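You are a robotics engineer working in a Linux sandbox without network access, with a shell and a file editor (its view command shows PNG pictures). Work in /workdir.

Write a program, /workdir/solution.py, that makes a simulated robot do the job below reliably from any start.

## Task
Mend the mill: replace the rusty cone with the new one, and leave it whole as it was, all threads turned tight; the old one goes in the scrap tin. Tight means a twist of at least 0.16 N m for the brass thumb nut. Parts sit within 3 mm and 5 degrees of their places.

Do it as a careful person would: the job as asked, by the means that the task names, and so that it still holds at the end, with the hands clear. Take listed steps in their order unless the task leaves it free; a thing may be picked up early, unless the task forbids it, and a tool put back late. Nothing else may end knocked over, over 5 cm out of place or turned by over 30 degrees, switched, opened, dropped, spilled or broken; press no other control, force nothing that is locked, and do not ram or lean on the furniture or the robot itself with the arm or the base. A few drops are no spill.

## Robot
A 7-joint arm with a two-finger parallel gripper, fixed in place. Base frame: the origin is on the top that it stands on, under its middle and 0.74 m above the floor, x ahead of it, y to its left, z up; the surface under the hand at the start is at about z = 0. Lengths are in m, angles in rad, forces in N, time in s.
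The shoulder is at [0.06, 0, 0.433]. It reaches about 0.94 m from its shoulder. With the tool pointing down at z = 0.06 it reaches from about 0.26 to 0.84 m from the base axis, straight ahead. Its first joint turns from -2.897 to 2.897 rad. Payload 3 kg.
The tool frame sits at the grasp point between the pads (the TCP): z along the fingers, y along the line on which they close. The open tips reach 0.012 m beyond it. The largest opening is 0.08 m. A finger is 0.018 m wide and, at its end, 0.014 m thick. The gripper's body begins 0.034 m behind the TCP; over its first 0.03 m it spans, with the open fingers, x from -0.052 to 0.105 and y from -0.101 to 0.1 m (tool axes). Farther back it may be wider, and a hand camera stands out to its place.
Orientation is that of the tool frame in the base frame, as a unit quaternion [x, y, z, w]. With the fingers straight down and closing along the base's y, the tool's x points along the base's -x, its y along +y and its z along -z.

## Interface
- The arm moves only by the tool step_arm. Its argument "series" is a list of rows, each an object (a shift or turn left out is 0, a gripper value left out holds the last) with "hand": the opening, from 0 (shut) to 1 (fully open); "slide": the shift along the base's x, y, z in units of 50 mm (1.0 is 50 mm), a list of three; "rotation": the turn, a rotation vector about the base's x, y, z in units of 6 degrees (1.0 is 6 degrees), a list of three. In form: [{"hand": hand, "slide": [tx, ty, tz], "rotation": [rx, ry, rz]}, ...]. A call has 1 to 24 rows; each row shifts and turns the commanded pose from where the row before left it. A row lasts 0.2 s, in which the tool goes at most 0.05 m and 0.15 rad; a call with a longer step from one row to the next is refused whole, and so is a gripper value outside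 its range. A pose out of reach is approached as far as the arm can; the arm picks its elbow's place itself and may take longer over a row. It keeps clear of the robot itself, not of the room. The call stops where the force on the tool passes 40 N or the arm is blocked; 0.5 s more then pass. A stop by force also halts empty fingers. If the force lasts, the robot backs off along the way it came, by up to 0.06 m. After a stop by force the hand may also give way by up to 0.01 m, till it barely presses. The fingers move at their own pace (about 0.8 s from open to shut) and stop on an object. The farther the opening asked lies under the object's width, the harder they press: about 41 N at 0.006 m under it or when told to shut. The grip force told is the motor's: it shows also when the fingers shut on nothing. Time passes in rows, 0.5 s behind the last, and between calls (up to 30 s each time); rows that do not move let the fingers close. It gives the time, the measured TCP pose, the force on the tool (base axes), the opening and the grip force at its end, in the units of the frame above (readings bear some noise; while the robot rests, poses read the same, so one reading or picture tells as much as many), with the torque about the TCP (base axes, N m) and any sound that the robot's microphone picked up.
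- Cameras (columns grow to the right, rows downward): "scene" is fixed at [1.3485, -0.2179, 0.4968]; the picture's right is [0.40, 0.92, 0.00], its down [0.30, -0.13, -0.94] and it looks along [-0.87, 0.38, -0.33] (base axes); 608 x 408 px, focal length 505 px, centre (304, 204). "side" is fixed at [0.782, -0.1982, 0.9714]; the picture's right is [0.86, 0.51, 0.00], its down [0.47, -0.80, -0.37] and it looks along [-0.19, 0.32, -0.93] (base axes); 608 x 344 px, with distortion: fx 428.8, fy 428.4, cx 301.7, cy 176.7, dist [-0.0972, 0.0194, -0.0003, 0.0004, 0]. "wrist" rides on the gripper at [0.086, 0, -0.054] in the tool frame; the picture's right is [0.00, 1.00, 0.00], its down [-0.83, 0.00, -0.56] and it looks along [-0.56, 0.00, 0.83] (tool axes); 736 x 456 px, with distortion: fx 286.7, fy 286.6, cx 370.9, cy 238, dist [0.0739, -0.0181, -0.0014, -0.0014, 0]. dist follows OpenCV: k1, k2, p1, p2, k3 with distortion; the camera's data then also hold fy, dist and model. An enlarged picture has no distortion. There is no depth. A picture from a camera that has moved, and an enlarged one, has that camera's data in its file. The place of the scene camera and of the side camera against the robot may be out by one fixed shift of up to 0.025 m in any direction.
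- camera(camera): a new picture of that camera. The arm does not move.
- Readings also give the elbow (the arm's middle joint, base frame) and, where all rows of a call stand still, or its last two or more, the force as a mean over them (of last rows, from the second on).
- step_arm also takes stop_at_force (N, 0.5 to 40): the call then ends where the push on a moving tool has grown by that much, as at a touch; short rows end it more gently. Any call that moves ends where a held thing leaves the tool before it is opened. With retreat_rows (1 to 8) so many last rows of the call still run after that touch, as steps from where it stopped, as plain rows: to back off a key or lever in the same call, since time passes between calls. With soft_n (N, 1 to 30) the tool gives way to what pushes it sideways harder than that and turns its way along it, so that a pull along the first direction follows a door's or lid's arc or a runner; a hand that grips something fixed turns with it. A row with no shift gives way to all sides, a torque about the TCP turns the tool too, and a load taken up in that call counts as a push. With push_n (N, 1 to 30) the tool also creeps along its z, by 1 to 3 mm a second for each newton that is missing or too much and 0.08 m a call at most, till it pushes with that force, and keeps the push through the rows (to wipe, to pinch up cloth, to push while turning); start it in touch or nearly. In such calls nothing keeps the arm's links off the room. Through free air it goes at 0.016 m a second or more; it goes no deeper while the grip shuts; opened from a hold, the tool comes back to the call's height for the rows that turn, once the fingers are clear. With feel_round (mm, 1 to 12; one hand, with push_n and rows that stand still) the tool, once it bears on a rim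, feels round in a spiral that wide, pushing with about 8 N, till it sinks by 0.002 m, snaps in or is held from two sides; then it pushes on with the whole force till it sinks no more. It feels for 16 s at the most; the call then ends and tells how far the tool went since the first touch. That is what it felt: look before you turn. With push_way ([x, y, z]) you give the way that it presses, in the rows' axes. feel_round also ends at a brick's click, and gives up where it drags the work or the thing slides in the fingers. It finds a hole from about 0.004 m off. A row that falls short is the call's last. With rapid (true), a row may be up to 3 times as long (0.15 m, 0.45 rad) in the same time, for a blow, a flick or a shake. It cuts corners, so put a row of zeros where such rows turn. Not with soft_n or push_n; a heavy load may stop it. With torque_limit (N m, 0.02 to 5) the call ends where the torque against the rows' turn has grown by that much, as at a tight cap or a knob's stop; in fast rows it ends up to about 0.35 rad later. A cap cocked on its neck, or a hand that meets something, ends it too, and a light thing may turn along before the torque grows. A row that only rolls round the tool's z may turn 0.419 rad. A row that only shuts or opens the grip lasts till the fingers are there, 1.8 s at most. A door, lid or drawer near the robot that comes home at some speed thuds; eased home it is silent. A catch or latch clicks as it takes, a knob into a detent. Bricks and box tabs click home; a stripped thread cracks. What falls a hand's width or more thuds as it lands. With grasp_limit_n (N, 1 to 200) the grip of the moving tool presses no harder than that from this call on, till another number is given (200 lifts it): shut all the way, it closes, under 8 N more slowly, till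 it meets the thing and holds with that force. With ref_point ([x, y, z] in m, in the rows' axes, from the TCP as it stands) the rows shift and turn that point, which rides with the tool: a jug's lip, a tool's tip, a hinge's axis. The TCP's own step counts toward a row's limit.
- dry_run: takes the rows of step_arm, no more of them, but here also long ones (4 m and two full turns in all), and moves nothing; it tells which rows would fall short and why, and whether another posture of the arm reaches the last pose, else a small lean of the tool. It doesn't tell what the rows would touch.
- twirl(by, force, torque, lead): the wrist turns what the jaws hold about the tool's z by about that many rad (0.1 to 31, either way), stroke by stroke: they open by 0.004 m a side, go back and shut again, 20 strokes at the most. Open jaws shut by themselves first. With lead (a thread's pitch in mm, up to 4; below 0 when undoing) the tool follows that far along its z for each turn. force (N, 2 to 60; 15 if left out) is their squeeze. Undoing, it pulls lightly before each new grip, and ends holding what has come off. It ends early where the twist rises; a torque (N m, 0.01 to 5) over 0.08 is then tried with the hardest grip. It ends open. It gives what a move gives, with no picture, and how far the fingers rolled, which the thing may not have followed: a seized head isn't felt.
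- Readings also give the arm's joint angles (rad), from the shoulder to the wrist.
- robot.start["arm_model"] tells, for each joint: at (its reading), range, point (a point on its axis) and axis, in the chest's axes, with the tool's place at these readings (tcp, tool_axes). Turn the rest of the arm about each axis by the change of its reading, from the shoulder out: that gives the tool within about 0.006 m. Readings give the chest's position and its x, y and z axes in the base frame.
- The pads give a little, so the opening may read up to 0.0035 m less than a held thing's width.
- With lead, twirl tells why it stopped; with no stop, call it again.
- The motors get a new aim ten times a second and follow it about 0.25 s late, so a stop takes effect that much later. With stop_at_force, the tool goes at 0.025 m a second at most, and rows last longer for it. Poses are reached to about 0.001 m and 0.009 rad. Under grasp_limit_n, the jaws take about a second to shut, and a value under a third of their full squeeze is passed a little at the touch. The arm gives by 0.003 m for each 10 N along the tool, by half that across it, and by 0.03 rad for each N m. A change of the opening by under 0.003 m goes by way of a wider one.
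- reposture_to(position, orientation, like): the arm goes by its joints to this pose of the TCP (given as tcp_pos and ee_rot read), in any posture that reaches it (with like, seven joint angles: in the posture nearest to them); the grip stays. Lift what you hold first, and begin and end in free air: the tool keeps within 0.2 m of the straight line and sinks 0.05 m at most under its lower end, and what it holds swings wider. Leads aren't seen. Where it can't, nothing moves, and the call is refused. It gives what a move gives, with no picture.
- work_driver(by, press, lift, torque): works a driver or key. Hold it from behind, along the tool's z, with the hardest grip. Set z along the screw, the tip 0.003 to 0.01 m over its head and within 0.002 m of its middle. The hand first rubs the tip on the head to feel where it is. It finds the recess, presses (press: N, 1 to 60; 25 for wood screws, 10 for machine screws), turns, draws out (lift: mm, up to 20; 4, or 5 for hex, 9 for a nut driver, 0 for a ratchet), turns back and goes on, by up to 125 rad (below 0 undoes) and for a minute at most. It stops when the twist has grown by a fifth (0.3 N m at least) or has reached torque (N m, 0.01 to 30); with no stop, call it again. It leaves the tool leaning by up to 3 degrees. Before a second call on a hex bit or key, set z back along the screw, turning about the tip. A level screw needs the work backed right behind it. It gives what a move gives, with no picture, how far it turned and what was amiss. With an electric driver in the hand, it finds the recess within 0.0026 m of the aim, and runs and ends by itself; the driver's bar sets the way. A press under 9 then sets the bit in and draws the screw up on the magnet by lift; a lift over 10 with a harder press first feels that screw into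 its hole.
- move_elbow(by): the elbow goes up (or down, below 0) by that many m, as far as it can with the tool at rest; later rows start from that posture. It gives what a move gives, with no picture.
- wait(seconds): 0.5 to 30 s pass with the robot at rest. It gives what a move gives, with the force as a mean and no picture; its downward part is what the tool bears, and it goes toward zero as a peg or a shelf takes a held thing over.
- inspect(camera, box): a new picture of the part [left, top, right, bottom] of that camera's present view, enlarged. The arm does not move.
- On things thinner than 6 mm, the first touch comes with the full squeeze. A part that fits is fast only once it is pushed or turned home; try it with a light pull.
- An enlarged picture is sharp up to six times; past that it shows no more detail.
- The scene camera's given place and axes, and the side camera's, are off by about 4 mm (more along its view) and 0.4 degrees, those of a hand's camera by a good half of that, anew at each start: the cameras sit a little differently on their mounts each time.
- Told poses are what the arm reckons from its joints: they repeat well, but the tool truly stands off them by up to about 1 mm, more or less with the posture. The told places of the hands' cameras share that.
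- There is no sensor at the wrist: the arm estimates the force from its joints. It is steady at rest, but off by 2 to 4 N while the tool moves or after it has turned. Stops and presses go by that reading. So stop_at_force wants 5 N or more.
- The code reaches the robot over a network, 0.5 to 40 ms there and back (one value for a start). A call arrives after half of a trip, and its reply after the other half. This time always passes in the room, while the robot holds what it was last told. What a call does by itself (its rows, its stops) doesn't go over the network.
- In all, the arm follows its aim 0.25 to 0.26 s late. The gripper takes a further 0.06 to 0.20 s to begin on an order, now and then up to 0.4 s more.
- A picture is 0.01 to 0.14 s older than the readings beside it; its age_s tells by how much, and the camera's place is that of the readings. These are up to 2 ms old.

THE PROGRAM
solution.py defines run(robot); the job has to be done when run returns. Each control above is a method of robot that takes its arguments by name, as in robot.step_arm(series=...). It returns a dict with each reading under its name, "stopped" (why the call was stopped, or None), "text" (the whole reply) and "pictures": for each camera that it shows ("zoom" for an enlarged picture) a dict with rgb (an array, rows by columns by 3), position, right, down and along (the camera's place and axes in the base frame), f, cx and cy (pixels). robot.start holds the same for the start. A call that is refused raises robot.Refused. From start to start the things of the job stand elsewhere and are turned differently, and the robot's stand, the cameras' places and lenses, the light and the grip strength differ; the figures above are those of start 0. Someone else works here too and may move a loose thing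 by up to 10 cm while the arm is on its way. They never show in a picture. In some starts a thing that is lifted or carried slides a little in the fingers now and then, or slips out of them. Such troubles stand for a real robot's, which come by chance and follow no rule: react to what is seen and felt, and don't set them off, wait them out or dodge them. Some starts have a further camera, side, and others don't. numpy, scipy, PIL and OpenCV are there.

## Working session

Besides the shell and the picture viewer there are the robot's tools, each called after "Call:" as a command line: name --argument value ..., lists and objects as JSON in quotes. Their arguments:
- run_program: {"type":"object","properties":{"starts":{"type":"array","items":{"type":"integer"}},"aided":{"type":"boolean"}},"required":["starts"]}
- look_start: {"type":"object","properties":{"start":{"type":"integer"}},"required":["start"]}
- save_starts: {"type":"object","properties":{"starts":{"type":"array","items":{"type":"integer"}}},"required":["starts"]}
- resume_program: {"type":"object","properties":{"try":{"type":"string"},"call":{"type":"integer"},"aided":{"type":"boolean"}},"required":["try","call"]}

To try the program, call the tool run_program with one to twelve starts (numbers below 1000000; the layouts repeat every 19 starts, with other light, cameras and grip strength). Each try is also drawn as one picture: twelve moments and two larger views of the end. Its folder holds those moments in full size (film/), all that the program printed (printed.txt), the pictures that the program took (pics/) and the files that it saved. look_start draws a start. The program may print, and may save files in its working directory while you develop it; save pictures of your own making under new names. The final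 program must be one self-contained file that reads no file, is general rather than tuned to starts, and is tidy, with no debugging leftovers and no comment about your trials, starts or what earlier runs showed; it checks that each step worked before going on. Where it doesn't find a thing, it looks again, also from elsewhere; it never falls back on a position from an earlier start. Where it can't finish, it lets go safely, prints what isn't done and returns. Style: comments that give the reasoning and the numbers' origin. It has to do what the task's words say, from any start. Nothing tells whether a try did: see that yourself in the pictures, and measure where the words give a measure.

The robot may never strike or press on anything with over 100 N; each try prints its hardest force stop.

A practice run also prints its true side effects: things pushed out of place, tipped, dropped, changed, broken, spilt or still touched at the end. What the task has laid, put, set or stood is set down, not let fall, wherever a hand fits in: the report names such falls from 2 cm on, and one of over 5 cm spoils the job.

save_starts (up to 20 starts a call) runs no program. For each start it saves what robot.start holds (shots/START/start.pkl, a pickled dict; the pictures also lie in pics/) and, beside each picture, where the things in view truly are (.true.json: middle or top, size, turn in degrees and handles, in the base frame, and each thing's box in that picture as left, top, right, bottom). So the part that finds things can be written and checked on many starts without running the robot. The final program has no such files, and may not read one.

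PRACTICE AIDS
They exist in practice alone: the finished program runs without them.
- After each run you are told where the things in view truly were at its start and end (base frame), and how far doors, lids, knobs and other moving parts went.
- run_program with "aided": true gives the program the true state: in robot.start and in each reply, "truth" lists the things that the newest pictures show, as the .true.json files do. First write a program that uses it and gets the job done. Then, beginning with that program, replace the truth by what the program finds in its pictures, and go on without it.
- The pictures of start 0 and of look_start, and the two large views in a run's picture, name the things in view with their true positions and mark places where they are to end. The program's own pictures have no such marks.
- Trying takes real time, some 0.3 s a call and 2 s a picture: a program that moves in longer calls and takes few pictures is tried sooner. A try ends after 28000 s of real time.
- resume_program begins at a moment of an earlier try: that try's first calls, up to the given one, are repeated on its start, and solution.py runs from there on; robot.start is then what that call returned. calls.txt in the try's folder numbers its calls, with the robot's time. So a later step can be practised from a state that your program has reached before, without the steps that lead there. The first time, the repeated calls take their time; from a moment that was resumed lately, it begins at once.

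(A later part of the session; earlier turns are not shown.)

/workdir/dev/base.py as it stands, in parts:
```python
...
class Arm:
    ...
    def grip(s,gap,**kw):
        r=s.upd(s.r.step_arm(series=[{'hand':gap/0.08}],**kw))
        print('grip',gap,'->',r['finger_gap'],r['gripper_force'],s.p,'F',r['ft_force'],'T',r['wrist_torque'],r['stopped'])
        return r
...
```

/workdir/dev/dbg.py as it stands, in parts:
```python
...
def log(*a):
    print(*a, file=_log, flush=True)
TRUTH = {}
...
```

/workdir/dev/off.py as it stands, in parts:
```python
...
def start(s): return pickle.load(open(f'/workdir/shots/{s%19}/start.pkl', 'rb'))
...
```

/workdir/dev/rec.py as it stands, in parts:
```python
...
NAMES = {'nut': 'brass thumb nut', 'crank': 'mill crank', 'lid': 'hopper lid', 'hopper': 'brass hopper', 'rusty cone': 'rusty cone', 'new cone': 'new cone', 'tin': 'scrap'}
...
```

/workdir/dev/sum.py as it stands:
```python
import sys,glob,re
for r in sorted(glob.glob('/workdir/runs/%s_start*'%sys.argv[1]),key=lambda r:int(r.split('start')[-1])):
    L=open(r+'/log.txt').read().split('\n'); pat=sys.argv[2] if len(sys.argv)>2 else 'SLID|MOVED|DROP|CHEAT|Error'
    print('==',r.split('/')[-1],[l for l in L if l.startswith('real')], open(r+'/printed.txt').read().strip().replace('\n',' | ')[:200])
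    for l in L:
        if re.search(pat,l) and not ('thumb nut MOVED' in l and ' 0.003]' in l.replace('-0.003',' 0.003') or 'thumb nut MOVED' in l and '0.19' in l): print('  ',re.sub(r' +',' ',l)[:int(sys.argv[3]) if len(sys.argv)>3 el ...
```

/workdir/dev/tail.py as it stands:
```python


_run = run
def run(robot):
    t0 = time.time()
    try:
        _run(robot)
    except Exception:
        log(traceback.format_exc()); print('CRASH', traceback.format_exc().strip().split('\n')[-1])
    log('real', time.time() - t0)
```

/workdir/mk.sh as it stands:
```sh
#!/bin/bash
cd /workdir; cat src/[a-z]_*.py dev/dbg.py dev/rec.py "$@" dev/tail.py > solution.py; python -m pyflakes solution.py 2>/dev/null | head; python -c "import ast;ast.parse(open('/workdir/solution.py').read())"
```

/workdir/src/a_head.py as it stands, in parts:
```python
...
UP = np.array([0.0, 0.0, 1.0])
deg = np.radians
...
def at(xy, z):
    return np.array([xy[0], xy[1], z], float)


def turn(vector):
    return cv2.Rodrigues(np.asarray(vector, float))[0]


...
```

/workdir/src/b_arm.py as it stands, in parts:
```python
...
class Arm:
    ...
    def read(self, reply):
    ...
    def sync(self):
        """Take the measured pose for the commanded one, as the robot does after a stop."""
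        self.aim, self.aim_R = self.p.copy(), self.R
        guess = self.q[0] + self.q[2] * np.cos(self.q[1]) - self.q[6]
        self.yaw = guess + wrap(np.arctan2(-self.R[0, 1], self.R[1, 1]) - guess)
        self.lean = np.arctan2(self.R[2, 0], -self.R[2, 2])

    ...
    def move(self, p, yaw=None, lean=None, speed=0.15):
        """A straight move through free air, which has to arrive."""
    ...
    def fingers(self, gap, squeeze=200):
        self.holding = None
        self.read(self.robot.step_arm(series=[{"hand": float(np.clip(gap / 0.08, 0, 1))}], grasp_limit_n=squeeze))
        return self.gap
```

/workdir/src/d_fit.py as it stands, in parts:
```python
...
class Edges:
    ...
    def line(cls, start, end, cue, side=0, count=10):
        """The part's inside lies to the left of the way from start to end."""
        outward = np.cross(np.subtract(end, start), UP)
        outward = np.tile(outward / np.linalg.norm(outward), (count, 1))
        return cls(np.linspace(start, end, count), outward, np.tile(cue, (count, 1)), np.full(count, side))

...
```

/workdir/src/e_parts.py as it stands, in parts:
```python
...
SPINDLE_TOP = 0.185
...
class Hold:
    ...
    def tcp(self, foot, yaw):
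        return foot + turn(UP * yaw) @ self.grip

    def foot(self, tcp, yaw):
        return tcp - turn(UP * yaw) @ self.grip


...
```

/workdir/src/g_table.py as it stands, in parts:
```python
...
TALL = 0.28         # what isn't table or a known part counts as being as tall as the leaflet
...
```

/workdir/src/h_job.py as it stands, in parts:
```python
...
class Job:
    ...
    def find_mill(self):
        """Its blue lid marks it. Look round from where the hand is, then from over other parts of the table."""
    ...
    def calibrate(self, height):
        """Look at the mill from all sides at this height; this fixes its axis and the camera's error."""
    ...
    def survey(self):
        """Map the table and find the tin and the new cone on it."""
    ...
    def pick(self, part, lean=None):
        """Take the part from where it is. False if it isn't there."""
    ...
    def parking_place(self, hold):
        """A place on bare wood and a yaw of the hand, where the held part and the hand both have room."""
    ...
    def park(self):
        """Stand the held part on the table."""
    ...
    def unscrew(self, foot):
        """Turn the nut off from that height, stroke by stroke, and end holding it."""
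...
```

Call:
run_program --starts '[32,33,34,35,36,37,45,46,48,49]' --aided true

```text
start 32: the program ran to its end; ended at 654 s after 394 calls; force stops 0; side effects: none; picture: runs/031_start32/film.png
truly, at the start (base frame, m): new cone middle [0.347, 0.303, 0.045], turned 107.0 degrees; brass hopper middle [0.198, 0.368, 0.117], turned 45.0 degrees; hopper lid middle [0.198, 0.368, 0.146], turned 45.0 degrees; mill crank middle [0.223, 0.393, 0.176], turned 45.0 degrees; brass thumb nut middle [0.198, 0.368, 0.182], turned 45.0 degrees; scrap top [0.334, 0.502, 0.004], turned 45.0 degrees
truly, at the end (base frame, m): new cone middle [0.334, 0.501, 0.049], turned 34.0 degrees; brass hopper middle [0.273, 0.187, 0.024], turned 32.0 degrees; hopper lid middle [0.439, 0.368, 0.012], turned 75.0 degrees; mill crank middle [0.497, 0.552, 0.019], turned 31.0 degrees; brass thumb nut middle [0.452, 0.458, 0.008], turned -30.0 degrees; rusty cone middle [0.198, 0.367, 0.128], turned 45.0 degrees; scrap top [0.334, 0.502, 0.004], turned 45.0 degrees; poppy mill leaflet middle [0.11, 0.568, 0.133], turned 38.0 degrees; scrap tin middle [0.334, 0.502, 0.015], turned 45.0 degrees
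looking for the rusty cone
looking for the rusty cone
looking for the rusty cone
looking for the rusty cone
looking for the new cone
looking for the new cone
looking for the new cone
looking for the new cone
looking for the new cone
looking for the new cone
not done: the new cone could not be brought to its place

start 33: the program ran to its end; ended at 642 s after 358 calls; force stops 0; side effects: none; picture: runs/031_start33/film.png
truly, at the start (base frame, m): new cone middle [0.386, 0.532, 0.045], turned 54.0 degrees; brass hopper middle [0.304, 0.403, 0.117], turned 45.0 degrees; hopper lid middle [0.304, 0.403, 0.146], turned 45.0 degrees; mill crank middle [0.329, 0.428, 0.176], turned 45.0 degrees; brass thumb nut middle [0.304, 0.403, 0.182], turned 45.0 degrees; scrap top [0.502, 0.625, 0.004], turned -63.0 degrees; poppy mill leaflet middle [0.094, 0.626, 0.133], turned 49.0 degrees
truly, at the end (base frame, m): new cone middle [0.304, 0.403, 0.128], turned 45.0 degrees; brass hopper middle [0.304, 0.403, 0.117], turned 45.0 degrees; hopper lid middle [0.304, 0.403, 0.146], turned 45.0 degrees; mill crank middle [0.329, 0.428, 0.176], turned 45.0 degrees; brass thumb nut middle [0.304, 0.403, 0.182], turned -135.0 degrees; rusty cone middle [0.504, 0.625, 0.049], turned -109.0 degrees; scrap top [0.502, 0.625, 0.004], turned -63.0 degrees; poppy mill leaflet middle [0.094, 0.626, 0.133], turned 49.0 degrees
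done

start 34: the program ran to its end; ended at 646 s after 349 calls; force stops 0; side effects: none; picture: runs/031_start34/film.png
truly, at the start (base frame, m): new cone middle [0.512, 0.266, 0.045], turned 125.0 degrees; brass hopper middle [0.375, 0.332, 0.117], turned 45.0 degrees; hopper lid middle [0.375, 0.332, 0.146], turned 45.0 degrees; mill crank middle [0.399, 0.357, 0.176], turned 45.0 degrees; brass thumb nut middle [0.375, 0.332, 0.182], turned 45.0 degrees; scrap top [0.547, 0.458, 0.004], turned -23.0 degrees
truly, at the end (base frame, m): new cone middle [0.374, 0.332, 0.128], turned 45.0 degrees; brass hopper middle [0.375, 0.332, 0.117], turned 45.0 degrees; hopper lid middle [0.375, 0.332, 0.146], turned 45.0 degrees; mill crank middle [0.399, 0.357, 0.176], turned 45.0 degrees; brass thumb nut middle [0.375, 0.332, 0.182], turned 107.0 degrees; rusty cone middle [0.546, 0.457, 0.049], turned -151.0 degrees; scrap top [0.547, 0.458, 0.004], turned -23.0 degrees; scrap tin middle [0.547, 0.458, 0.015], turned -23.0 degrees; poppy mill leaflet middle [0.094, 0.468, 0.133], turned 34.0 degrees
done

start 35: the program ran to its end; ended at 723 s after 360 calls; force stops 0; side effects: none; picture: runs/031_start35/film.png
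truly, at the start (base frame, m): new cone middle [0.428, 0.548, 0.045], turned -124.0 degrees; brass hopper middle [0.375, 0.332, 0.117], turned 45.0 degrees; hopper lid middle [0.375, 0.332, 0.146], turned 45.0 degrees; mill crank middle [0.399, 0.357, 0.176], turned 45.0 degrees; brass thumb nut middle [0.375, 0.332, 0.182], turned 45.0 degrees; scrap top [0.551, 0.499, 0.004], turned -45.0 degrees
truly, at the end (base frame, m): new cone middle [0.375, 0.332, 0.128], turned -124.0 degrees; brass hopper middle [0.374, 0.332, 0.117], turned 46.0 degrees; hopper lid middle [0.374, 0.332, 0.146], turned 46.0 degrees; mill crank middle [0.545, 0.459, 0.012], turned -150.0 degrees; brass thumb nut middle [0.375, 0.332, 0.182], turned 90.0 degrees; rusty cone middle [0.554, 0.502, 0.049], turned 125.0 degrees; scrap top [0.551, 0.499, 0.004], turned -45.0 degrees; poppy mill leaflet middle [0.252, 0.628, 0.133], turned 56.0 degrees; scrap tin middle [0.551, 0.499, 0.015], turned -45.0 degrees
done

start 36: the program ran to its end; ended at 696 s after 387 calls; force stops 0; side effects: none; picture: runs/031_start36/film.png
truly, at the start (base frame, m): new cone middle [0.495, 0.493, 0.045], turned -76.0 degrees; brass hopper middle [0.339, 0.438, 0.117], turned 45.0 degrees; hopper lid middle [0.339, 0.438, 0.146], turned 45.0 degrees; mill crank middle [0.364, 0.463, 0.176], turned 45.0 degrees; brass thumb nut middle [0.339, 0.438, 0.182], turned 45.0 degrees; scrap top [0.521, 0.719, 0.004], turned 49.0 degrees; poppy mill leaflet middle [0.149, 0.593, 0.133], turned 44.0 degrees
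truly, at the end (base frame, m): new cone middle [0.339, 0.438, 0.128], turned -45.0 degrees; brass hopper middle [0.339, 0.439, 0.117], turned 45.0 degrees; hopper lid middle [0.34, 0.438, 0.146], turned -135.0 degrees; mill crank middle [0.364, 0.463, 0.176], turned 45.0 degrees; brass thumb nut middle [0.339, 0.438, 0.182], turned 106.0 degrees; rusty cone middle [0.509, 0.698, 0.049], turned -111.0 degrees; scrap top [0.521, 0.719, 0.004], turned 49.0 degrees; poppy mill leaflet middle [0.149, 0.593, 0.133], turned 44.0 degrees
the lid slipped out of the fingers
looking for the lid
looking for the crank
done

start 37: the program ran to its end; ended at 292 s after 188 calls; force stops 0; side effects: none; picture: runs/031_start37/film.png
truly, at the start (base frame, m): new cone middle [0.318, 0.576, 0.045], turned -136.0 degrees; brass hopper middle [0.269, 0.438, 0.117], turned 45.0 degrees; hopper lid middle [0.269, 0.438, 0.146], turned 45.0 degrees; mill crank middle [0.293, 0.463, 0.176], turned 45.0 degrees; brass thumb nut middle [0.269, 0.438, 0.182], turned 45.0 degrees; scrap top [0.48, 0.582, 0.004], turned 36.0 degrees
truly, at the end (base frame, m): new cone middle [0.318, 0.577, 0.045], turned -136.0 degrees; brass hopper middle [0.268, 0.438, 0.117], turned 45.0 degrees; hopper lid middle [0.268, 0.438, 0.146], turned 45.0 degrees; mill crank middle [0.371, 0.575, 0.014], turned -104.0 degrees; brass thumb nut middle [0.434, 0.424, 0.008], turned 30.0 degrees; rusty cone middle [0.268, 0.438, 0.128], turned 45.0 degrees; scrap top [0.48, 0.582, 0.004], turned 36.0 degrees; scrap tin middle [0.48, 0.582, 0.015], turned 36.0 degrees
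the crank slipped out of the fingers
looking for the crank
looking for the crank
looking for the crank
looking for the crank
looking for the crank
looking for the crank
not done: the crank could not be brought to its place

start 45: the program ran to its end; ended at 644 s after 356 calls; force stops 0; side effects: none; picture: runs/031_start45/film.png
truly, at the start (base frame, m): new cone middle [0.155, 0.497, 0.045], turned -72.0 degrees; brass hopper middle [0.233, 0.403, 0.117], turned 45.0 degrees; hopper lid middle [0.233, 0.403, 0.146], turned 45.0 degrees; mill crank middle [0.258, 0.428, 0.176], turned 45.0 degrees; brass thumb nut middle [0.233, 0.403, 0.182], turned 45.0 degrees; scrap top [0.367, 0.623, 0.004], turned 176.0 degrees
truly, at the end (base frame, m): new cone middle [0.233, 0.403, 0.128], turned -45.0 degrees; brass hopper middle [0.233, 0.403, 0.117], turned 46.0 degrees; hopper lid middle [0.233, 0.403, 0.146], turned 45.0 degrees; mill crank middle [0.258, 0.428, 0.176], turned 45.0 degrees; brass thumb nut middle [0.233, 0.403, 0.182], turned -135.0 degrees; rusty cone middle [0.368, 0.622, 0.049], turned 50.0 degrees; scrap top [0.367, 0.623, 0.004], turned 176.0 degrees; poppy mill leaflet middle [0.064, 0.68, 0.133], turned 48.0 degrees; scrap tin middle [0.367, 0.623, 0.015], turned 176.0 degrees
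done

start 46: the program ran to its end; ended at 483 s after 267 calls; force stops 0; side effects: none; picture: runs/031_start46/film.png
truly, at the start (base frame, m): new cone middle [0.606, -0.322, 0.045], turned 109.0 degrees; brass hopper middle [0.403, -0.233, 0.117], turned -45.0 degrees; hopper lid middle [0.403, -0.233, 0.146], turned -45.0 degrees; mill crank middle [0.428, -0.258, 0.176], turned -45.0 degrees; brass thumb nut middle [0.403, -0.233, 0.182], turned -45.0 degrees; scrap top [0.616, -0.498, 0.004], turned -23.0 degrees
truly, at the end (base frame, m): new cone middle [0.403, -0.233, 0.128], turned 44.0 degrees; brass hopper middle [0.402, -0.233, 0.117], turned -45.0 degrees; hopper lid middle [0.403, -0.234, 0.146], turned -45.0 degrees; mill crank middle [0.427, -0.258, 0.176], turned -46.0 degrees; brass thumb nut middle [0.331, -0.307, 0.008], turned 151.0 degrees; rusty cone middle [0.614, -0.498, 0.049], turned -172.0 degrees; scrap top [0.616, -0.498, 0.004], turned -23.0 degrees
looking for the nut
not done: the nut was not found

start 48: the program ran to its end; ended at 748 s after 414 calls; force stops 0; side effects: none; picture: runs/031_start48/film.png
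truly, at the start (base frame, m): new cone middle [0.431, -0.2, 0.045], turned -54.0 degrees; brass hopper middle [0.332, -0.233, 0.117], turned -45.0 degrees; hopper lid middle [0.332, -0.233, 0.146], turned -45.0 degrees; mill crank middle [0.357, -0.258, 0.176], turned -45.0 degrees; brass thumb nut middle [0.332, -0.233, 0.182], turned -45.0 degrees; scrap top [0.47, -0.395, 0.004], turned 133.0 degrees; poppy mill leaflet middle [0.594, -0.127, 0.133], turned -53.0 degrees
truly, at the end (base frame, m): new cone middle [0.333, -0.233, 0.128], turned 45.0 degrees; brass hopper middle [0.332, -0.234, 0.117], turned -39.0 degrees; hopper lid middle [0.333, -0.234, 0.146], turned -45.0 degrees; mill crank middle [0.357, -0.258, 0.176], turned -45.0 degrees; brass thumb nut middle [0.332, -0.233, 0.182], turned 15.0 degrees; rusty cone middle [0.471, -0.393, 0.049], turned -58.0 degrees; scrap top [0.47, -0.395, 0.004], turned 133.0 degrees; poppy mill leaflet middle [0.594, -0.127, 0.133], turned -53.0 degrees; scrap tin middle [0.47, -0.395, 0.015], turned 133.0 degrees
the new cone slipped out of the fingers
looking for the new cone
the new cone slipped out of the fingers
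looking for the new cone
done

start 49: the program ran to its end; ended at 731 s after 399 calls; force stops 0; side effects: none; picture: runs/031_start49/film.png
truly, at the start (base frame, m): new cone middle [0.432, 0.011, 0.045], turned -58.0 degrees; brass hopper middle [0.45, 0.12, 0.117], turned 0.0 degrees; hopper lid middle [0.45, 0.12, 0.146], turned 0.0 degrees; mill crank middle [0.485, 0.12, 0.176], turned 0.0 degrees; brass thumb nut middle [0.45, 0.12, 0.182], turned 0.0 degrees; scrap top [0.698, 0.007, 0.004], turned -39.0 degrees; scrap tin middle [0.698, 0.007, 0.015], turned -39.0 degrees
truly, at the end (base frame, m): new cone middle [0.45, 0.12, 0.128], turned 91.0 degrees; brass hopper middle [0.449, 0.12, 0.117], turned 1.0 degrees; hopper lid middle [0.45, 0.12, 0.146], turned -51.0 degrees; mill crank middle [0.485, 0.12, 0.176], turned 1.0 degrees; brass thumb nut middle [0.45, 0.12, 0.182], turned 179.0 degrees; rusty cone middle [0.696, 0.007, 0.049], turned 77.0 degrees; scrap top [0.698, 0.007, 0.004], turned -39.0 degrees; poppy mill leaflet middle [0.431, 0.338, 0.133], turned -12.0 degrees; scrap tin middle [0.698, 0.007, 0.015], turned -39.0 degrees
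the lid slipped out of the fingers
looking for the lid
the lid slipped out of the fingers
looking for the lid
done
```

```bash
cd /workdir && python dev/sum.py 031 'SLID|MOVED|DROP|Error' 135 | cut -c1-170
```

```text
== 031_start32 ['real 421.4488101005554'] looking for the rusty cone | looking for the rusty cone | looking for the rusty cone | looking for the rusty cone | looking for 
    # new cone MOVED [0.347 0.303 0.334] by [0. 0. 0.289] yaw 106 tilt 0 t 427.5 tcp [0.3477 0.303 0.3787] gap 0.0129
    # new cone MOVED [0.335 0.501 0.335] by [-0.012 0.198 0.001] yaw 34 tilt 0 t 431.0 tcp [0.3362 0.5002 0.3788] gap 0.0129
    # rusty cone SLID [0.0957 0.1884 0.2347] by [ 0.1532 0.293 -0.0394] yaw -79 tilt 0 t 431.0 tcp [0.3362 0.5002 0.3788] gap 0.0129
    # new cone MOVED [0.333 0.5 0.334] by [-0.002 -0.001 -0.001] yaw 34 tilt 0 t 431.9 tcp [0.334 0.4996 0.3784] gap 0.0129
    # new cone MOVED [0.334 0.501 0.098] by [ 0.001 0.001 -0.236] yaw 34 tilt 0 t 434.8 tcp [0.3343 0.4997 0.1422] gap 0.0129
    # new cone MOVED [0.334 0.501 0.065] by [ 0. 0. -0.033] yaw 34 tilt 0 t 437.1 tcp [0.3345 0.4999 0.1095] gap 0.0129
    # new cone MOVED [0.334 0.5 0.049] by [ 0. -0.001 -0.016] yaw 34 tilt 0 t 441.3 tcp [0.3346 0.4995 0.0937] gap 0.0129
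== 031_start33 ['real 455.9317400455475'] done
== 031_start34 ['real 458.0085461139679'] done
    # mill crank SLID [-0.0352 0.0006 -0.0019] by [-0.0005 0.0003 0.0031] yaw 0 tilt 7 t 190.2 tcp [0.4047 0.6028 0.3041] gap 0.0291
    # poppy mill leaflet MOVED [0.098 0.453 0.133] by [-0.002 0.005 0. ] yaw 30 tilt 0 t 193.1 tcp [0.405 0.6025 0.0639] gap 0.0291
    # poppy mill leaflet MOVED [0.095 0.463 0.133] by [-0.003 0.01 0. ] yaw 33 tilt 0 t 195.5 tcp [0.4046 0.6024 0.0294] gap 0.0291
    # mill crank SLID [-0.0341 0.0008 -0.006 ] by [ 0.0011 0.0002 -0.0041] yaw 1 tilt 0 t 200.1 tcp [0.4048 0.6025 0.0129] gap 0.0291
    # poppy mill leaflet MOVED [0.094 0.468 0.133] by [-0.001 0.005 0. ] yaw 34 tilt 0 t 200.1 tcp [0.4048 0.6025 0.0129] gap 0.0291
== 031_start35 ['real 544.452038526535'] done
    # brass thumb nut SLID [0.0019 0.0013 0.0097] by [0.0011 0.0004 0.003 ] yaw 61 tilt 0 t 145.8 tcp [0.5231 0.2574 0.2807] gap 0.0285
    # mill crank SLID [-0.0348 -0.0012 -0.0058] by [ 0.0017 -0.0004 -0.0022] yaw 2 tilt 0 t 187.9 tcp [0.5693 0.3026 0.0129] gap 0.0293
    # hopper lid SLID [0.0012 0.0008 0.0108] by [ 0.0018 0.0024 -0.0005] yaw 0 tilt 0 t 210.4 tcp [0.4483 0.1683 0.2798] gap 0.0293
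    # hopper lid SLID [-0.0005 -0.0012 0.0175] by [-0.0014 -0.0015 0.0061] yaw -0 tilt 0 t 400.4 tcp [0.3737 0.3336 0.2805] gap 0.0293
    # new cone MOVED [0.375 0.332 0.128] by [0. 0. 0.] yaw -123 tilt 0 t 418.0 tcp [0.3735 0.332 0.1626] gap 0.0293
    # mill crank MOVED [0.545 0.459 0.012] by [ 0.032 0.02 -0.024] yaw -150 tilt 166 t 527.0 tcp [0.3701 0.3361 0.2125] gap 0.0452
    # rusty cone MOVED [0.554 0.502 0.049] by [0.001 0.004 0. ] yaw 125 tilt 0 t 529.4 tcp [0.3731 0.3335 0.2797] gap 0.0452
    # brass thumb nut SLID [ 0.0004 -0.0014 0.0076] by [-0.0013 -0.0024 0.0019] yaw 60 tilt 1 t 557.7 tcp [0.3802 0.3292 0.2796] gap 0.028
== 031_start36 ['real 485.70594787597656'] the lid slipped out of the fingers | looking for the lid | looking for the crank | done
   DROP [0.5786 0.4243 0.125 ] yaw 180.2 F [-0.5, 0.8, -3.9] gap 0.0 q [ 0.5 0.8 0.2 1.7 -0.3 0.7 -2.3] t 411.7 stopped in row 9: the held
    # mill crank MOVED [0.546 0.394 0.019] by [0.056 0.04 0. ] yaw 65 tilt 0 t 465.7 tcp [0.4892 0.3188 0.0435] gap 0.0452
== 031_start37 ['real 200.91683650016785'] the crank slipped out of the fingers | looking for the crank | looking for the crank | looking for the crank | looking for the 
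    # brass thumb nut SLID [ 0.0003 -0.0004 0.0099] by [0.0007 0.0001 0.0035] yaw 180 tilt 1 t 145.6 tcp [0.434 0.4235 0.0649] gap 0.0284
   DROP [0.2689 0.4383 0.2807] yaw 45.0 F [-0.5, 1.1, -1.5] gap 0.0 q [ 1. 0.1 0.1 2.4 -0. 0.6 0.4] t 174.5 
== 031_start45 ['real 436.74589824676514'] done
== 031_start46 ['real 344.6019968986511'] looking for the nut | not done: the nut was not found
    # brass thumb nut MOVED [ 0.33 -0.32 0.008] by [0.001 0.063 0. ] yaw 151 tilt 0 t 471.5 tcp [ 0.3286 -0.3824 0.0432] gap 0.045
    # brass thumb nut MOVED [ 0.331 -0.307 0.008] by [0.001 0.013 0. ] yaw 151 tilt 0 t 475.1 tcp [ 0.3287 -0.3826 0.2795] gap 0.045
== 031_start48 ['real 536.2203726768494'] the new cone slipped out of the fingers | looking for the new cone | the new cone slipped out of the fingers | looking for the n
    # hopper lid SLID [-0.0003 0.0002 0.0183] by [ 0.0002 -0.0001 0.0069] yaw -0 tilt 0 t 218.5 tcp [ 0.4667 -0.5629 0.2803] gap 0.0289
   DROP [ 0.432 -0.1998 0.2713] yaw 37.3 F [-0.7, 0.1, 0.7] gap 0.0 q [-0.6 -0.1 0.1 2.6 0. 0.6 -1.2] t 315.0 stopped in row 13: the held 
   DROP [ 0.4326 -0.2003 0.1668] yaw 40.1 F [0.1, 0.4, 0.0] gap 0.0 q [-0.6 0.2 0.1 2.6 -0.1 0.3 -1.1] t 353.5 stopped in row 8: the held 
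    # brass hopper SLID [-0.0127 0.0444 0.0181] by [ 0.0032 0.0012 -0.0014] yaw 6 tilt 9 t 488.6 tcp [ 0.3008 -0.2712 0.1409] gap 0.003
== 031_start49 ['real 507.2393629550934'] the lid slipped out of the fingers | looking for the lid | the lid slipped out of the fingers | looking for the lid | done
    # brass thumb nut SLID [-0. -0. 0.0084] by [ 0.0001 -0.0002 0.0024] yaw -179 tilt 0 t 141.9 tcp [ 0.585 -0.045 0.2804] gap 0.0286
    # new cone MOVED [0.432 0.011 0.045] by [0. 0. 0.] yaw -78 tilt 0 t 304.0 tcp [0.4323 0.0104 0.0879] gap 0.013
   DROP [0.7957 0.1196 0.1419] yaw -29.5 F [1.0, 0.6, 0.1] gap 0.0 q [ 0.3 1. -0.2 1.3 0.2 0.9 0.6] t 395.4 stopped in row 10: the held th
   DROP [0.7993 0.1249 0.2542] yaw 30.0 F [-0.2, -2.3, 1.6] gap 0.0 q [ 0.2 0.8 -0.1 1.3 0.1 1. -0.4] t 428.7 stopped in row 15: the held 
```

```bash
cd /workdir && grep -hE "^  height" runs/031_start*/log.txt | sort | sed 's/  */ /g' | cut -c1-90; grep -hE "rolled|nut foot" runs/031_start3[34]/log.txt runs/031_start4[589]/log.txt | sed 's/  */ /g' | cut -c1-70 | paste -sd' ' | fold -w 200
```

```text
 height crank above seat 0.1 share 0.51 ([0.154, 0.197], 45.0, 3)
 height crank above seat 0.3 share 0.76 ([0.154, 0.197], -45.0, 3)
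 height crank above seat 0.4 share 0.57 ([0.154, 0.197], 45.0, 3)
 height crank above seat 0.6 share 0.55 ([0.154, 0.197], -46.0, 3)
 height crank above seat 0.7 share 0.35 ([0.155, 0.197], 1.0, 3)
 height crank above seat 0.9 share 0.65 ([0.154, 0.197], 45.0, 3)
 height crank above seat 2.2 share 0.26 ([-0.019, 0.043], -150.0, 166)
 height crank above seat 8.0 share 0.49 ([0.154, 0.197], 45.0, 3)
 height hopper above seat -0.5 share 0.68 ([0.093, 0.14], 46.0, 0)
 height hopper above seat -0.8 share 0.56 ([0.093, 0.14], -39.0, 0)
 height hopper above seat -1.0 share 0.73 ([0.093, 0.14], -45.0, 0)
 height hopper above seat -1.4 share 0.39 ([0.093, 0.14], 1.0, 0)
 height hopper above seat -1.5 share 0.32 ([0.093, 0.14], 45.0, 0)
 height hopper above seat 0.2 share 0.63 ([0.093, 0.14], 46.0, 0)
 height hopper above seat 0.2 share 0.73 ([0.093, 0.14], 45.0, 0)
 height hopper above seat 0.4 share 0.72 ([0.093, 0.14], 45.0, 0)
 height lid above seat -0.1 share 0.82 ([0.134, 0.157], 45.0, 0)
 height lid above seat -0.2 share 0.28 ([0.134, 0.157], 45.0, 0)
 height lid above seat -0.2 share 0.76 ([0.134, 0.157], 45.0, 0)
 height lid above seat 0.1 share 0.34 ([0.134, 0.157], -45.0, 0)
 height lid above seat 0.1 share 0.87 ([0.134, 0.157], -135.0, 0)
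 height lid above seat 0.2 share 0.87 ([0.134, 0.157], -45.0, 0)
 height lid above seat 0.6 share 0.49 ([0.134, 0.157], 45.0, 0)
 height lid above seat 0.6 share 0.59 ([0.134, 0.157], -51.0, 0)
 height new cone above seat -0.1 share 0.41 ([0.083, 0.173], 45.0, 0)
 height new cone above seat -0.5 share 0.44 ([0.083, 0.173], 44.0, 0)
 height new cone above seat -0.5 share 0.48 ([0.083, 0.173], 45.0, 0)
 height new cone above seat -2.1 share 0.31 ([0.083, 0.173], 89.0, 0)
 height new cone above seat 0.1 share 0.42 ([0.083, 0.173], -135.0, 0)
 height new cone above seat 0.7 share 0.47 ([0.083, 0.173], 45.0, 0)
 height new cone above seat 10.5 share 0.42 ([0.083, 0.173], -45.0, 0)
 height new cone above seat 5.6 share 0.33 ([0.083, 0.173], -45.0, 0)
 nut foot 0.1739  nut foot 0.1738  rolled 0.012887060588285593 [0.1, 0.04, -0.08]  rolled 0.011035037508734469 [-0.26, 0.22, 0.02]  nut foot 0.1738  nut foot 0.17400000000000002  nut foot 0.1739  roll
ed 0.01242485970027385 [-0.02, -0.3, -0.05]  rolled 0.014347952948918774 [0.12, 0.05, -0.12]  nut foot 0.1738  nut foot 0.1739  nut foot 0.1737  rolled 0.09544445924299438 [0.02, -0.08, 0.02]  rolled 
0.15374282323479171 [0.36, -0.11, -0.2]  nut foot 0.17400000000000002  nut foot 0.1739  nut foot 0.1738  rolled 0.021526060326527485 [0.14, -0.05, -0.04]  rolled 0.01258115551287009 [-0.09, -0.06, -0.
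23]  nut foot 0.1738  nut foot 0.1739  nut foot 0.17400000000000002  rolled 0.07319504275568889 [0.1, 0.0, -0.1]  rolled 0.08519350699357364 [-0.15, 0.13, -0.32]  nut foot 0.1739
```

```bash
cd /workdir && grep -nE -A12 "^set_down.*" runs/031_start32/log.txt | sed -n '/hopper free/,$p' | head -0; awk '/brass hopper free/{f=1} f' runs/031_start32/log.txt | head -14 | sed 's/  */ /g' | cut -c1-170; echo; awk '/hopper lid SLID.*400.4/{f=1} f' runs/031_start35/log.txt | grep -v "best yaw\|way_to" | head -42 | sed 's/  */ /g' | cut -c1-150; for s in 33 34 45 48 49 36; do grep -A2 -E "^nut on" runs/031_start$s/log.txt | grep "TRUE brass" | awk '{printf "%s ", $8}'; grep "TRUE brass" runs/031_start$s/log.txt | tail -3 | awk '{printf "%s ", $8}'; echo; done
```

```text
 # brass hopper free [0.273 0.187 0.024] yaw 32 tilt 0 t 258.7
set_down -> True t 258.7 real 173
tin_place -> None t 258.7 real 173
tin_place -> (array([0.3359, 0.4999, 0.004 ]), np.float64(2.166445112649508)) t 258.7 real 173
 best yaw rusty cone [0.035 2.339]
way_to_grip rusty cone -> 2.3387411976724017 t 258.7 real 173
pick rusty cone -> False t 274.9 real 179
search rusty cone -> None t 286.4 real 186
 best yaw rusty cone [0.01 3.142]
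way_to_grip rusty cone -> 3.1415926535897936 t 286.4 real 186
 check rusty cone moved [ 1.6 -0.4] err [149.5 -63.7] yaw err -30.0 share 1.00
 best yaw rusty cone [0.011 3.403]
way_to_grip rusty cone -> 3.4033920413889427 t 300.2 real 192
 check rusty cone moved [ 0.5 -0.4] err [149.9 -64.1] yaw err -27.0 share 1.00

 # hopper lid SLID [-0.0005 -0.0012 0.0175] by [-0.0014 -0.0015 0.0061] yaw -0 tilt 0 t 400.4 tcp [0.3737 0.3336 0.2805] gap 0.0293
lower [0.3738 0.3332 0.1631] yaw 44.7 F [0.0, -0.5, 1.1] gap 0.0293 q [ 0.8 0.3 0. 2.5 -0.1 0.3 0.1] t 410.9 stopped in row 16: the force on the tool 
 above seat 0.0061
 # new cone MOVED [0.375 0.332 0.128] by [0. 0. 0.] yaw -123 tilt 0 t 418.0 tcp [0.3735 0.332 0.1626] gap 0.0293
feel [0.3735 0.332 0.1626] yaw 45.0 F [0.9, 1.8, 1.9] gap 0.0293 q [ 0.8 0.3 0. 2.5 -0.1 0.3 0.1] t 418.0 stopped in row 3: it sank and bears again, o
 above seat 0.0056
lower [0.3735 0.332 0.1625] yaw 44.9 F [-1.1, -0.3, 0.4] gap 0.0293 q [ 0.8 0.3 0. 2.5 -0.1 0.3 0.1] t 419.8 stopped in row 2: the force on the tool c
 above seat 0.0055
feel [0.3721 0.3334 0.1625] yaw 45.2 F [0.9, -0.6, -1.3] gap 0.0293 q [ 0.8 0.3 0.1 2.5 -0.1 0.3 0.1] t 425.1 stopped in row 3: it sank and bears agai
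 above seat 0.0055
 # hopper lid free [0.373 0.333 0.146] yaw 45 tilt 0 t 426.0
 height lid above seat -0.2 share 0.28 ([0.134, 0.157], 45.0, 0)
mount -> True t 427.2 real 318
 check crank moved [ 0.4 -0.2] err [-0.6 1.9] yaw err -1.0 share 0.82
 check crank moved [0.1 0.4] err [-0.5 2.4] yaw err -0.7 share 0.82
pick crank -> True t 440.2 real 328
 # mill crank HELD [-0.0343 -0.0019 -0.0049] yaw -0 tilt 0 t 444.1
lower [0.3737 0.333 0.1869] yaw 44.7 F [-0.5, -0.9, -0.6] gap 0.0293 q [ 0.7 0.2 0.1 2.5 -0.1 0.4 0.1] t 452.1 stopped in row 21: the force on the too
 above seat 0.0159
feel [0.3731 0.3346 0.1865] yaw 42.6 F [-2.7, 0.3, 8.6] gap 0.0293 q [ 0.7 0.2 0.1 2.5 -0.1 0.4 0.1] t 469.3 
 above seat 0.0155
lower [0.3732 0.3336 0.1864] yaw 42.6 F [-0.7, -0.8, 0.8] gap 0.0293 q [ 0.7 0.2 0.1 2.5 -0.1 0.4 0.1] t 470.5 stopped in row 4: the force on the tool
 above seat 0.0154
feel [0.3735 0.3358 0.1861] yaw 41.9 F [-3.0, 0.4, 9.2] gap 0.0293 q [ 0.7 0.2 0.1 2.5 -0.1 0.4 0.2] t 487.7 
 above seat 0.0151
lower [0.3735 0.3353 0.1861] yaw 41.8 F [-0.6, -1.5, 1.1] gap 0.0293 q [ 0.7 0.2 0.1 2.5 -0.1 0.4 0.1] t 489.0 stopped in row 4: the force on the tool
 above seat 0.0151
feel [0.3697 0.3338 0.1854] yaw 40.9 F [2.0, -2.2, 9.4] gap 0.0293 q [ 0.7 0.2 0.1 2.5 -0.1 0.4 0.2] t 505.9 
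 above seat 0.0144
lower [0.3699 0.3336 0.1853] yaw 41.0 F [-0.1, -0.8, 3.1] gap 0.0293 q [ 0.7 0.2 0.1 2.5 -0.1 0.4 0.2] t 507.1 stopped in row 3: the force on the tool
 above seat 0.0143
feel [0.3729 0.3332 0.185 ] yaw 38.9 F [2.0, -9.3, 9.2] gap 0.0293 q [ 0.7 0.2 0.1 2.5 -0.1 0.4 0.2] t 524.1 
 above seat 0.0140
 # mill crank free [0.513 0.439 0.036] yaw -151 tilt 156 t 525.8
 # mill crank MOVED [0.545 0.459 0.012] by [ 0.032 0.02 -0.024] yaw -150 tilt 166 t 527.0 tcp [0.3701 0.3361 0.2125] gap 0.0452
 height crank above seat 2.2 share 0.26 ([-0.019, 0.043], -150.0, 166)
mount -> True t 527.7 real 414
 # rusty cone MOVED [0.554 0.502 0.049] by [0.001 0.004 0. ] yaw 125 tilt 0 t 529.4 tcp [0.3731 0.3335 0.2797] gap 0.0452
 check nut moved [ 0.6 -0.2] err [-0.7 1.3] yaw err 0.0 share 0.89
 check nut moved [-0.3 0.2] err [-1. 1.5] yaw err 0.0 share 0.86
pick nut -> True t 548.4 real 426
 # brass thumb nut HELD [0.0017 0.001 0.0057] yaw 60 tilt 0 t 552.3
-135.0 -135.0 -135.0 -135.0 
106.0 105.0 107.0 107.0 
-135.0 -135.0 -135.0 -135.0 
16.0 15.0 15.0 15.0 
179.0 179.0 179.0 179.0 
106.0 106.0 106.0 106.0 
```

View /workdir/runs/031_start34/film.png

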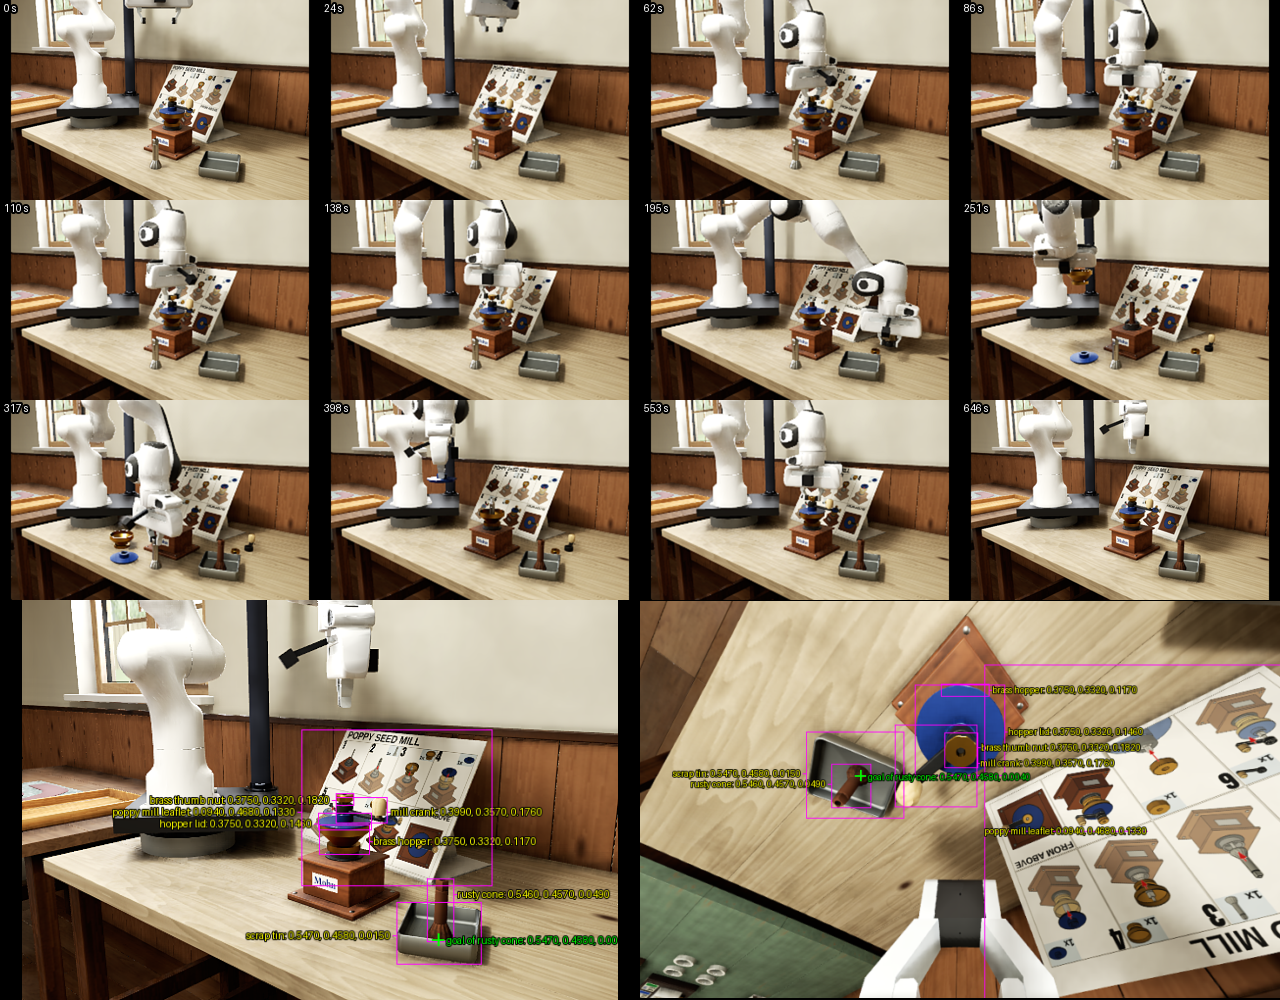

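```bash
cd /workdir && cat > dev/e19.py <<'E'
def _run0(robot):
    j=Job(robot); a=j.arm; rng=np.random.default_rng(int(abs(robot.start['joint angles'][2]*1e3+float(np.asarray(robot.start['pictures']['wrist']['rgb']).sum()%9973))))
    j.find_mill(); j.survey(); a.fingers(0.05); j.calibrate(0.215); j.tight=0.174; j.unscrew(0.174)
    for part in j.parts[:5]:
        try:
            if not a.holding and not j.pick(part): log('DROPTEST',part.name,'no pick'); continue
            h=j.hold; foot,yaw=j.parking_place(h); top=max(TALL,SPINDLE_TOP+0.02+h.grip[2]); phase=rng.choice(3,p=[.45,.4,.15]); u=rng.random()
            p0=a.aim.copy(); p1=at(p0,top); p2=at(h.tcp(foot,yaw),top); p3=h.tcp(foot,yaw)
            legs=[(p1,a.yaw,0.08),(p2,yaw,0.15),(p3+UP*0.03,yaw,0.1)]
            for p,y,v in legs[:phase]: a.move(p,y,speed=v)
            p,y,v=legs[phase]
            real=robot.step_arm
            class Rb:
                Refused=robot.Refused
                def step_arm(self,series,**k):
                    n=max(0,min(len(series)-1,int((0.3+0.7*u if phase==0 else u)*len(series)))); series=series[:n+3]; series[n]['hand']=min(1,(a.gap+0.008)/0.08); return real(series=series,**k)
            a.robot=Rb(); a.holding=None
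            a.line(p,y,speed=v); a.robot=robot; a.sync(); where=a.p.copy()
            a.read(robot.wait(seconds=4)); a.move(at(a.aim,0.33)); robot.camera(camera='scene'); robot.camera(camera='wrist')
            t=TRUTH[NAMES[part.name]]; Rm=turn(-UP*j.mill_yaw)
            log('DROPTEST',part.name,'phase',phase,'from',np.round(Rm@(h.foot(where,a.yaw)-j.mill),2),'to',np.round(Rm@(t['centre']-j.mill),3),'tilt',t['tilt'],t['foot_top_z'])
            part.foot=None
            if np.linalg.norm((t['centre']-j.mill)[:2])<0.04 and t['tilt']<8 and t['centre'][2]>0.1:
                part.foot=at(j.mill,t['foot_top_z'][0]+0.0025*(part.name=='crank')); part.yaw=deg(t['yaw'])
                if j.pick(part): j.park()
        except Trouble as e:
            a.robot=robot; a.holding=None; part.foot=None; log('DROPTEST',part.name,'trouble',repr(e))
E
./mk.sh dev/e19.py
```

```text
(no output)
```

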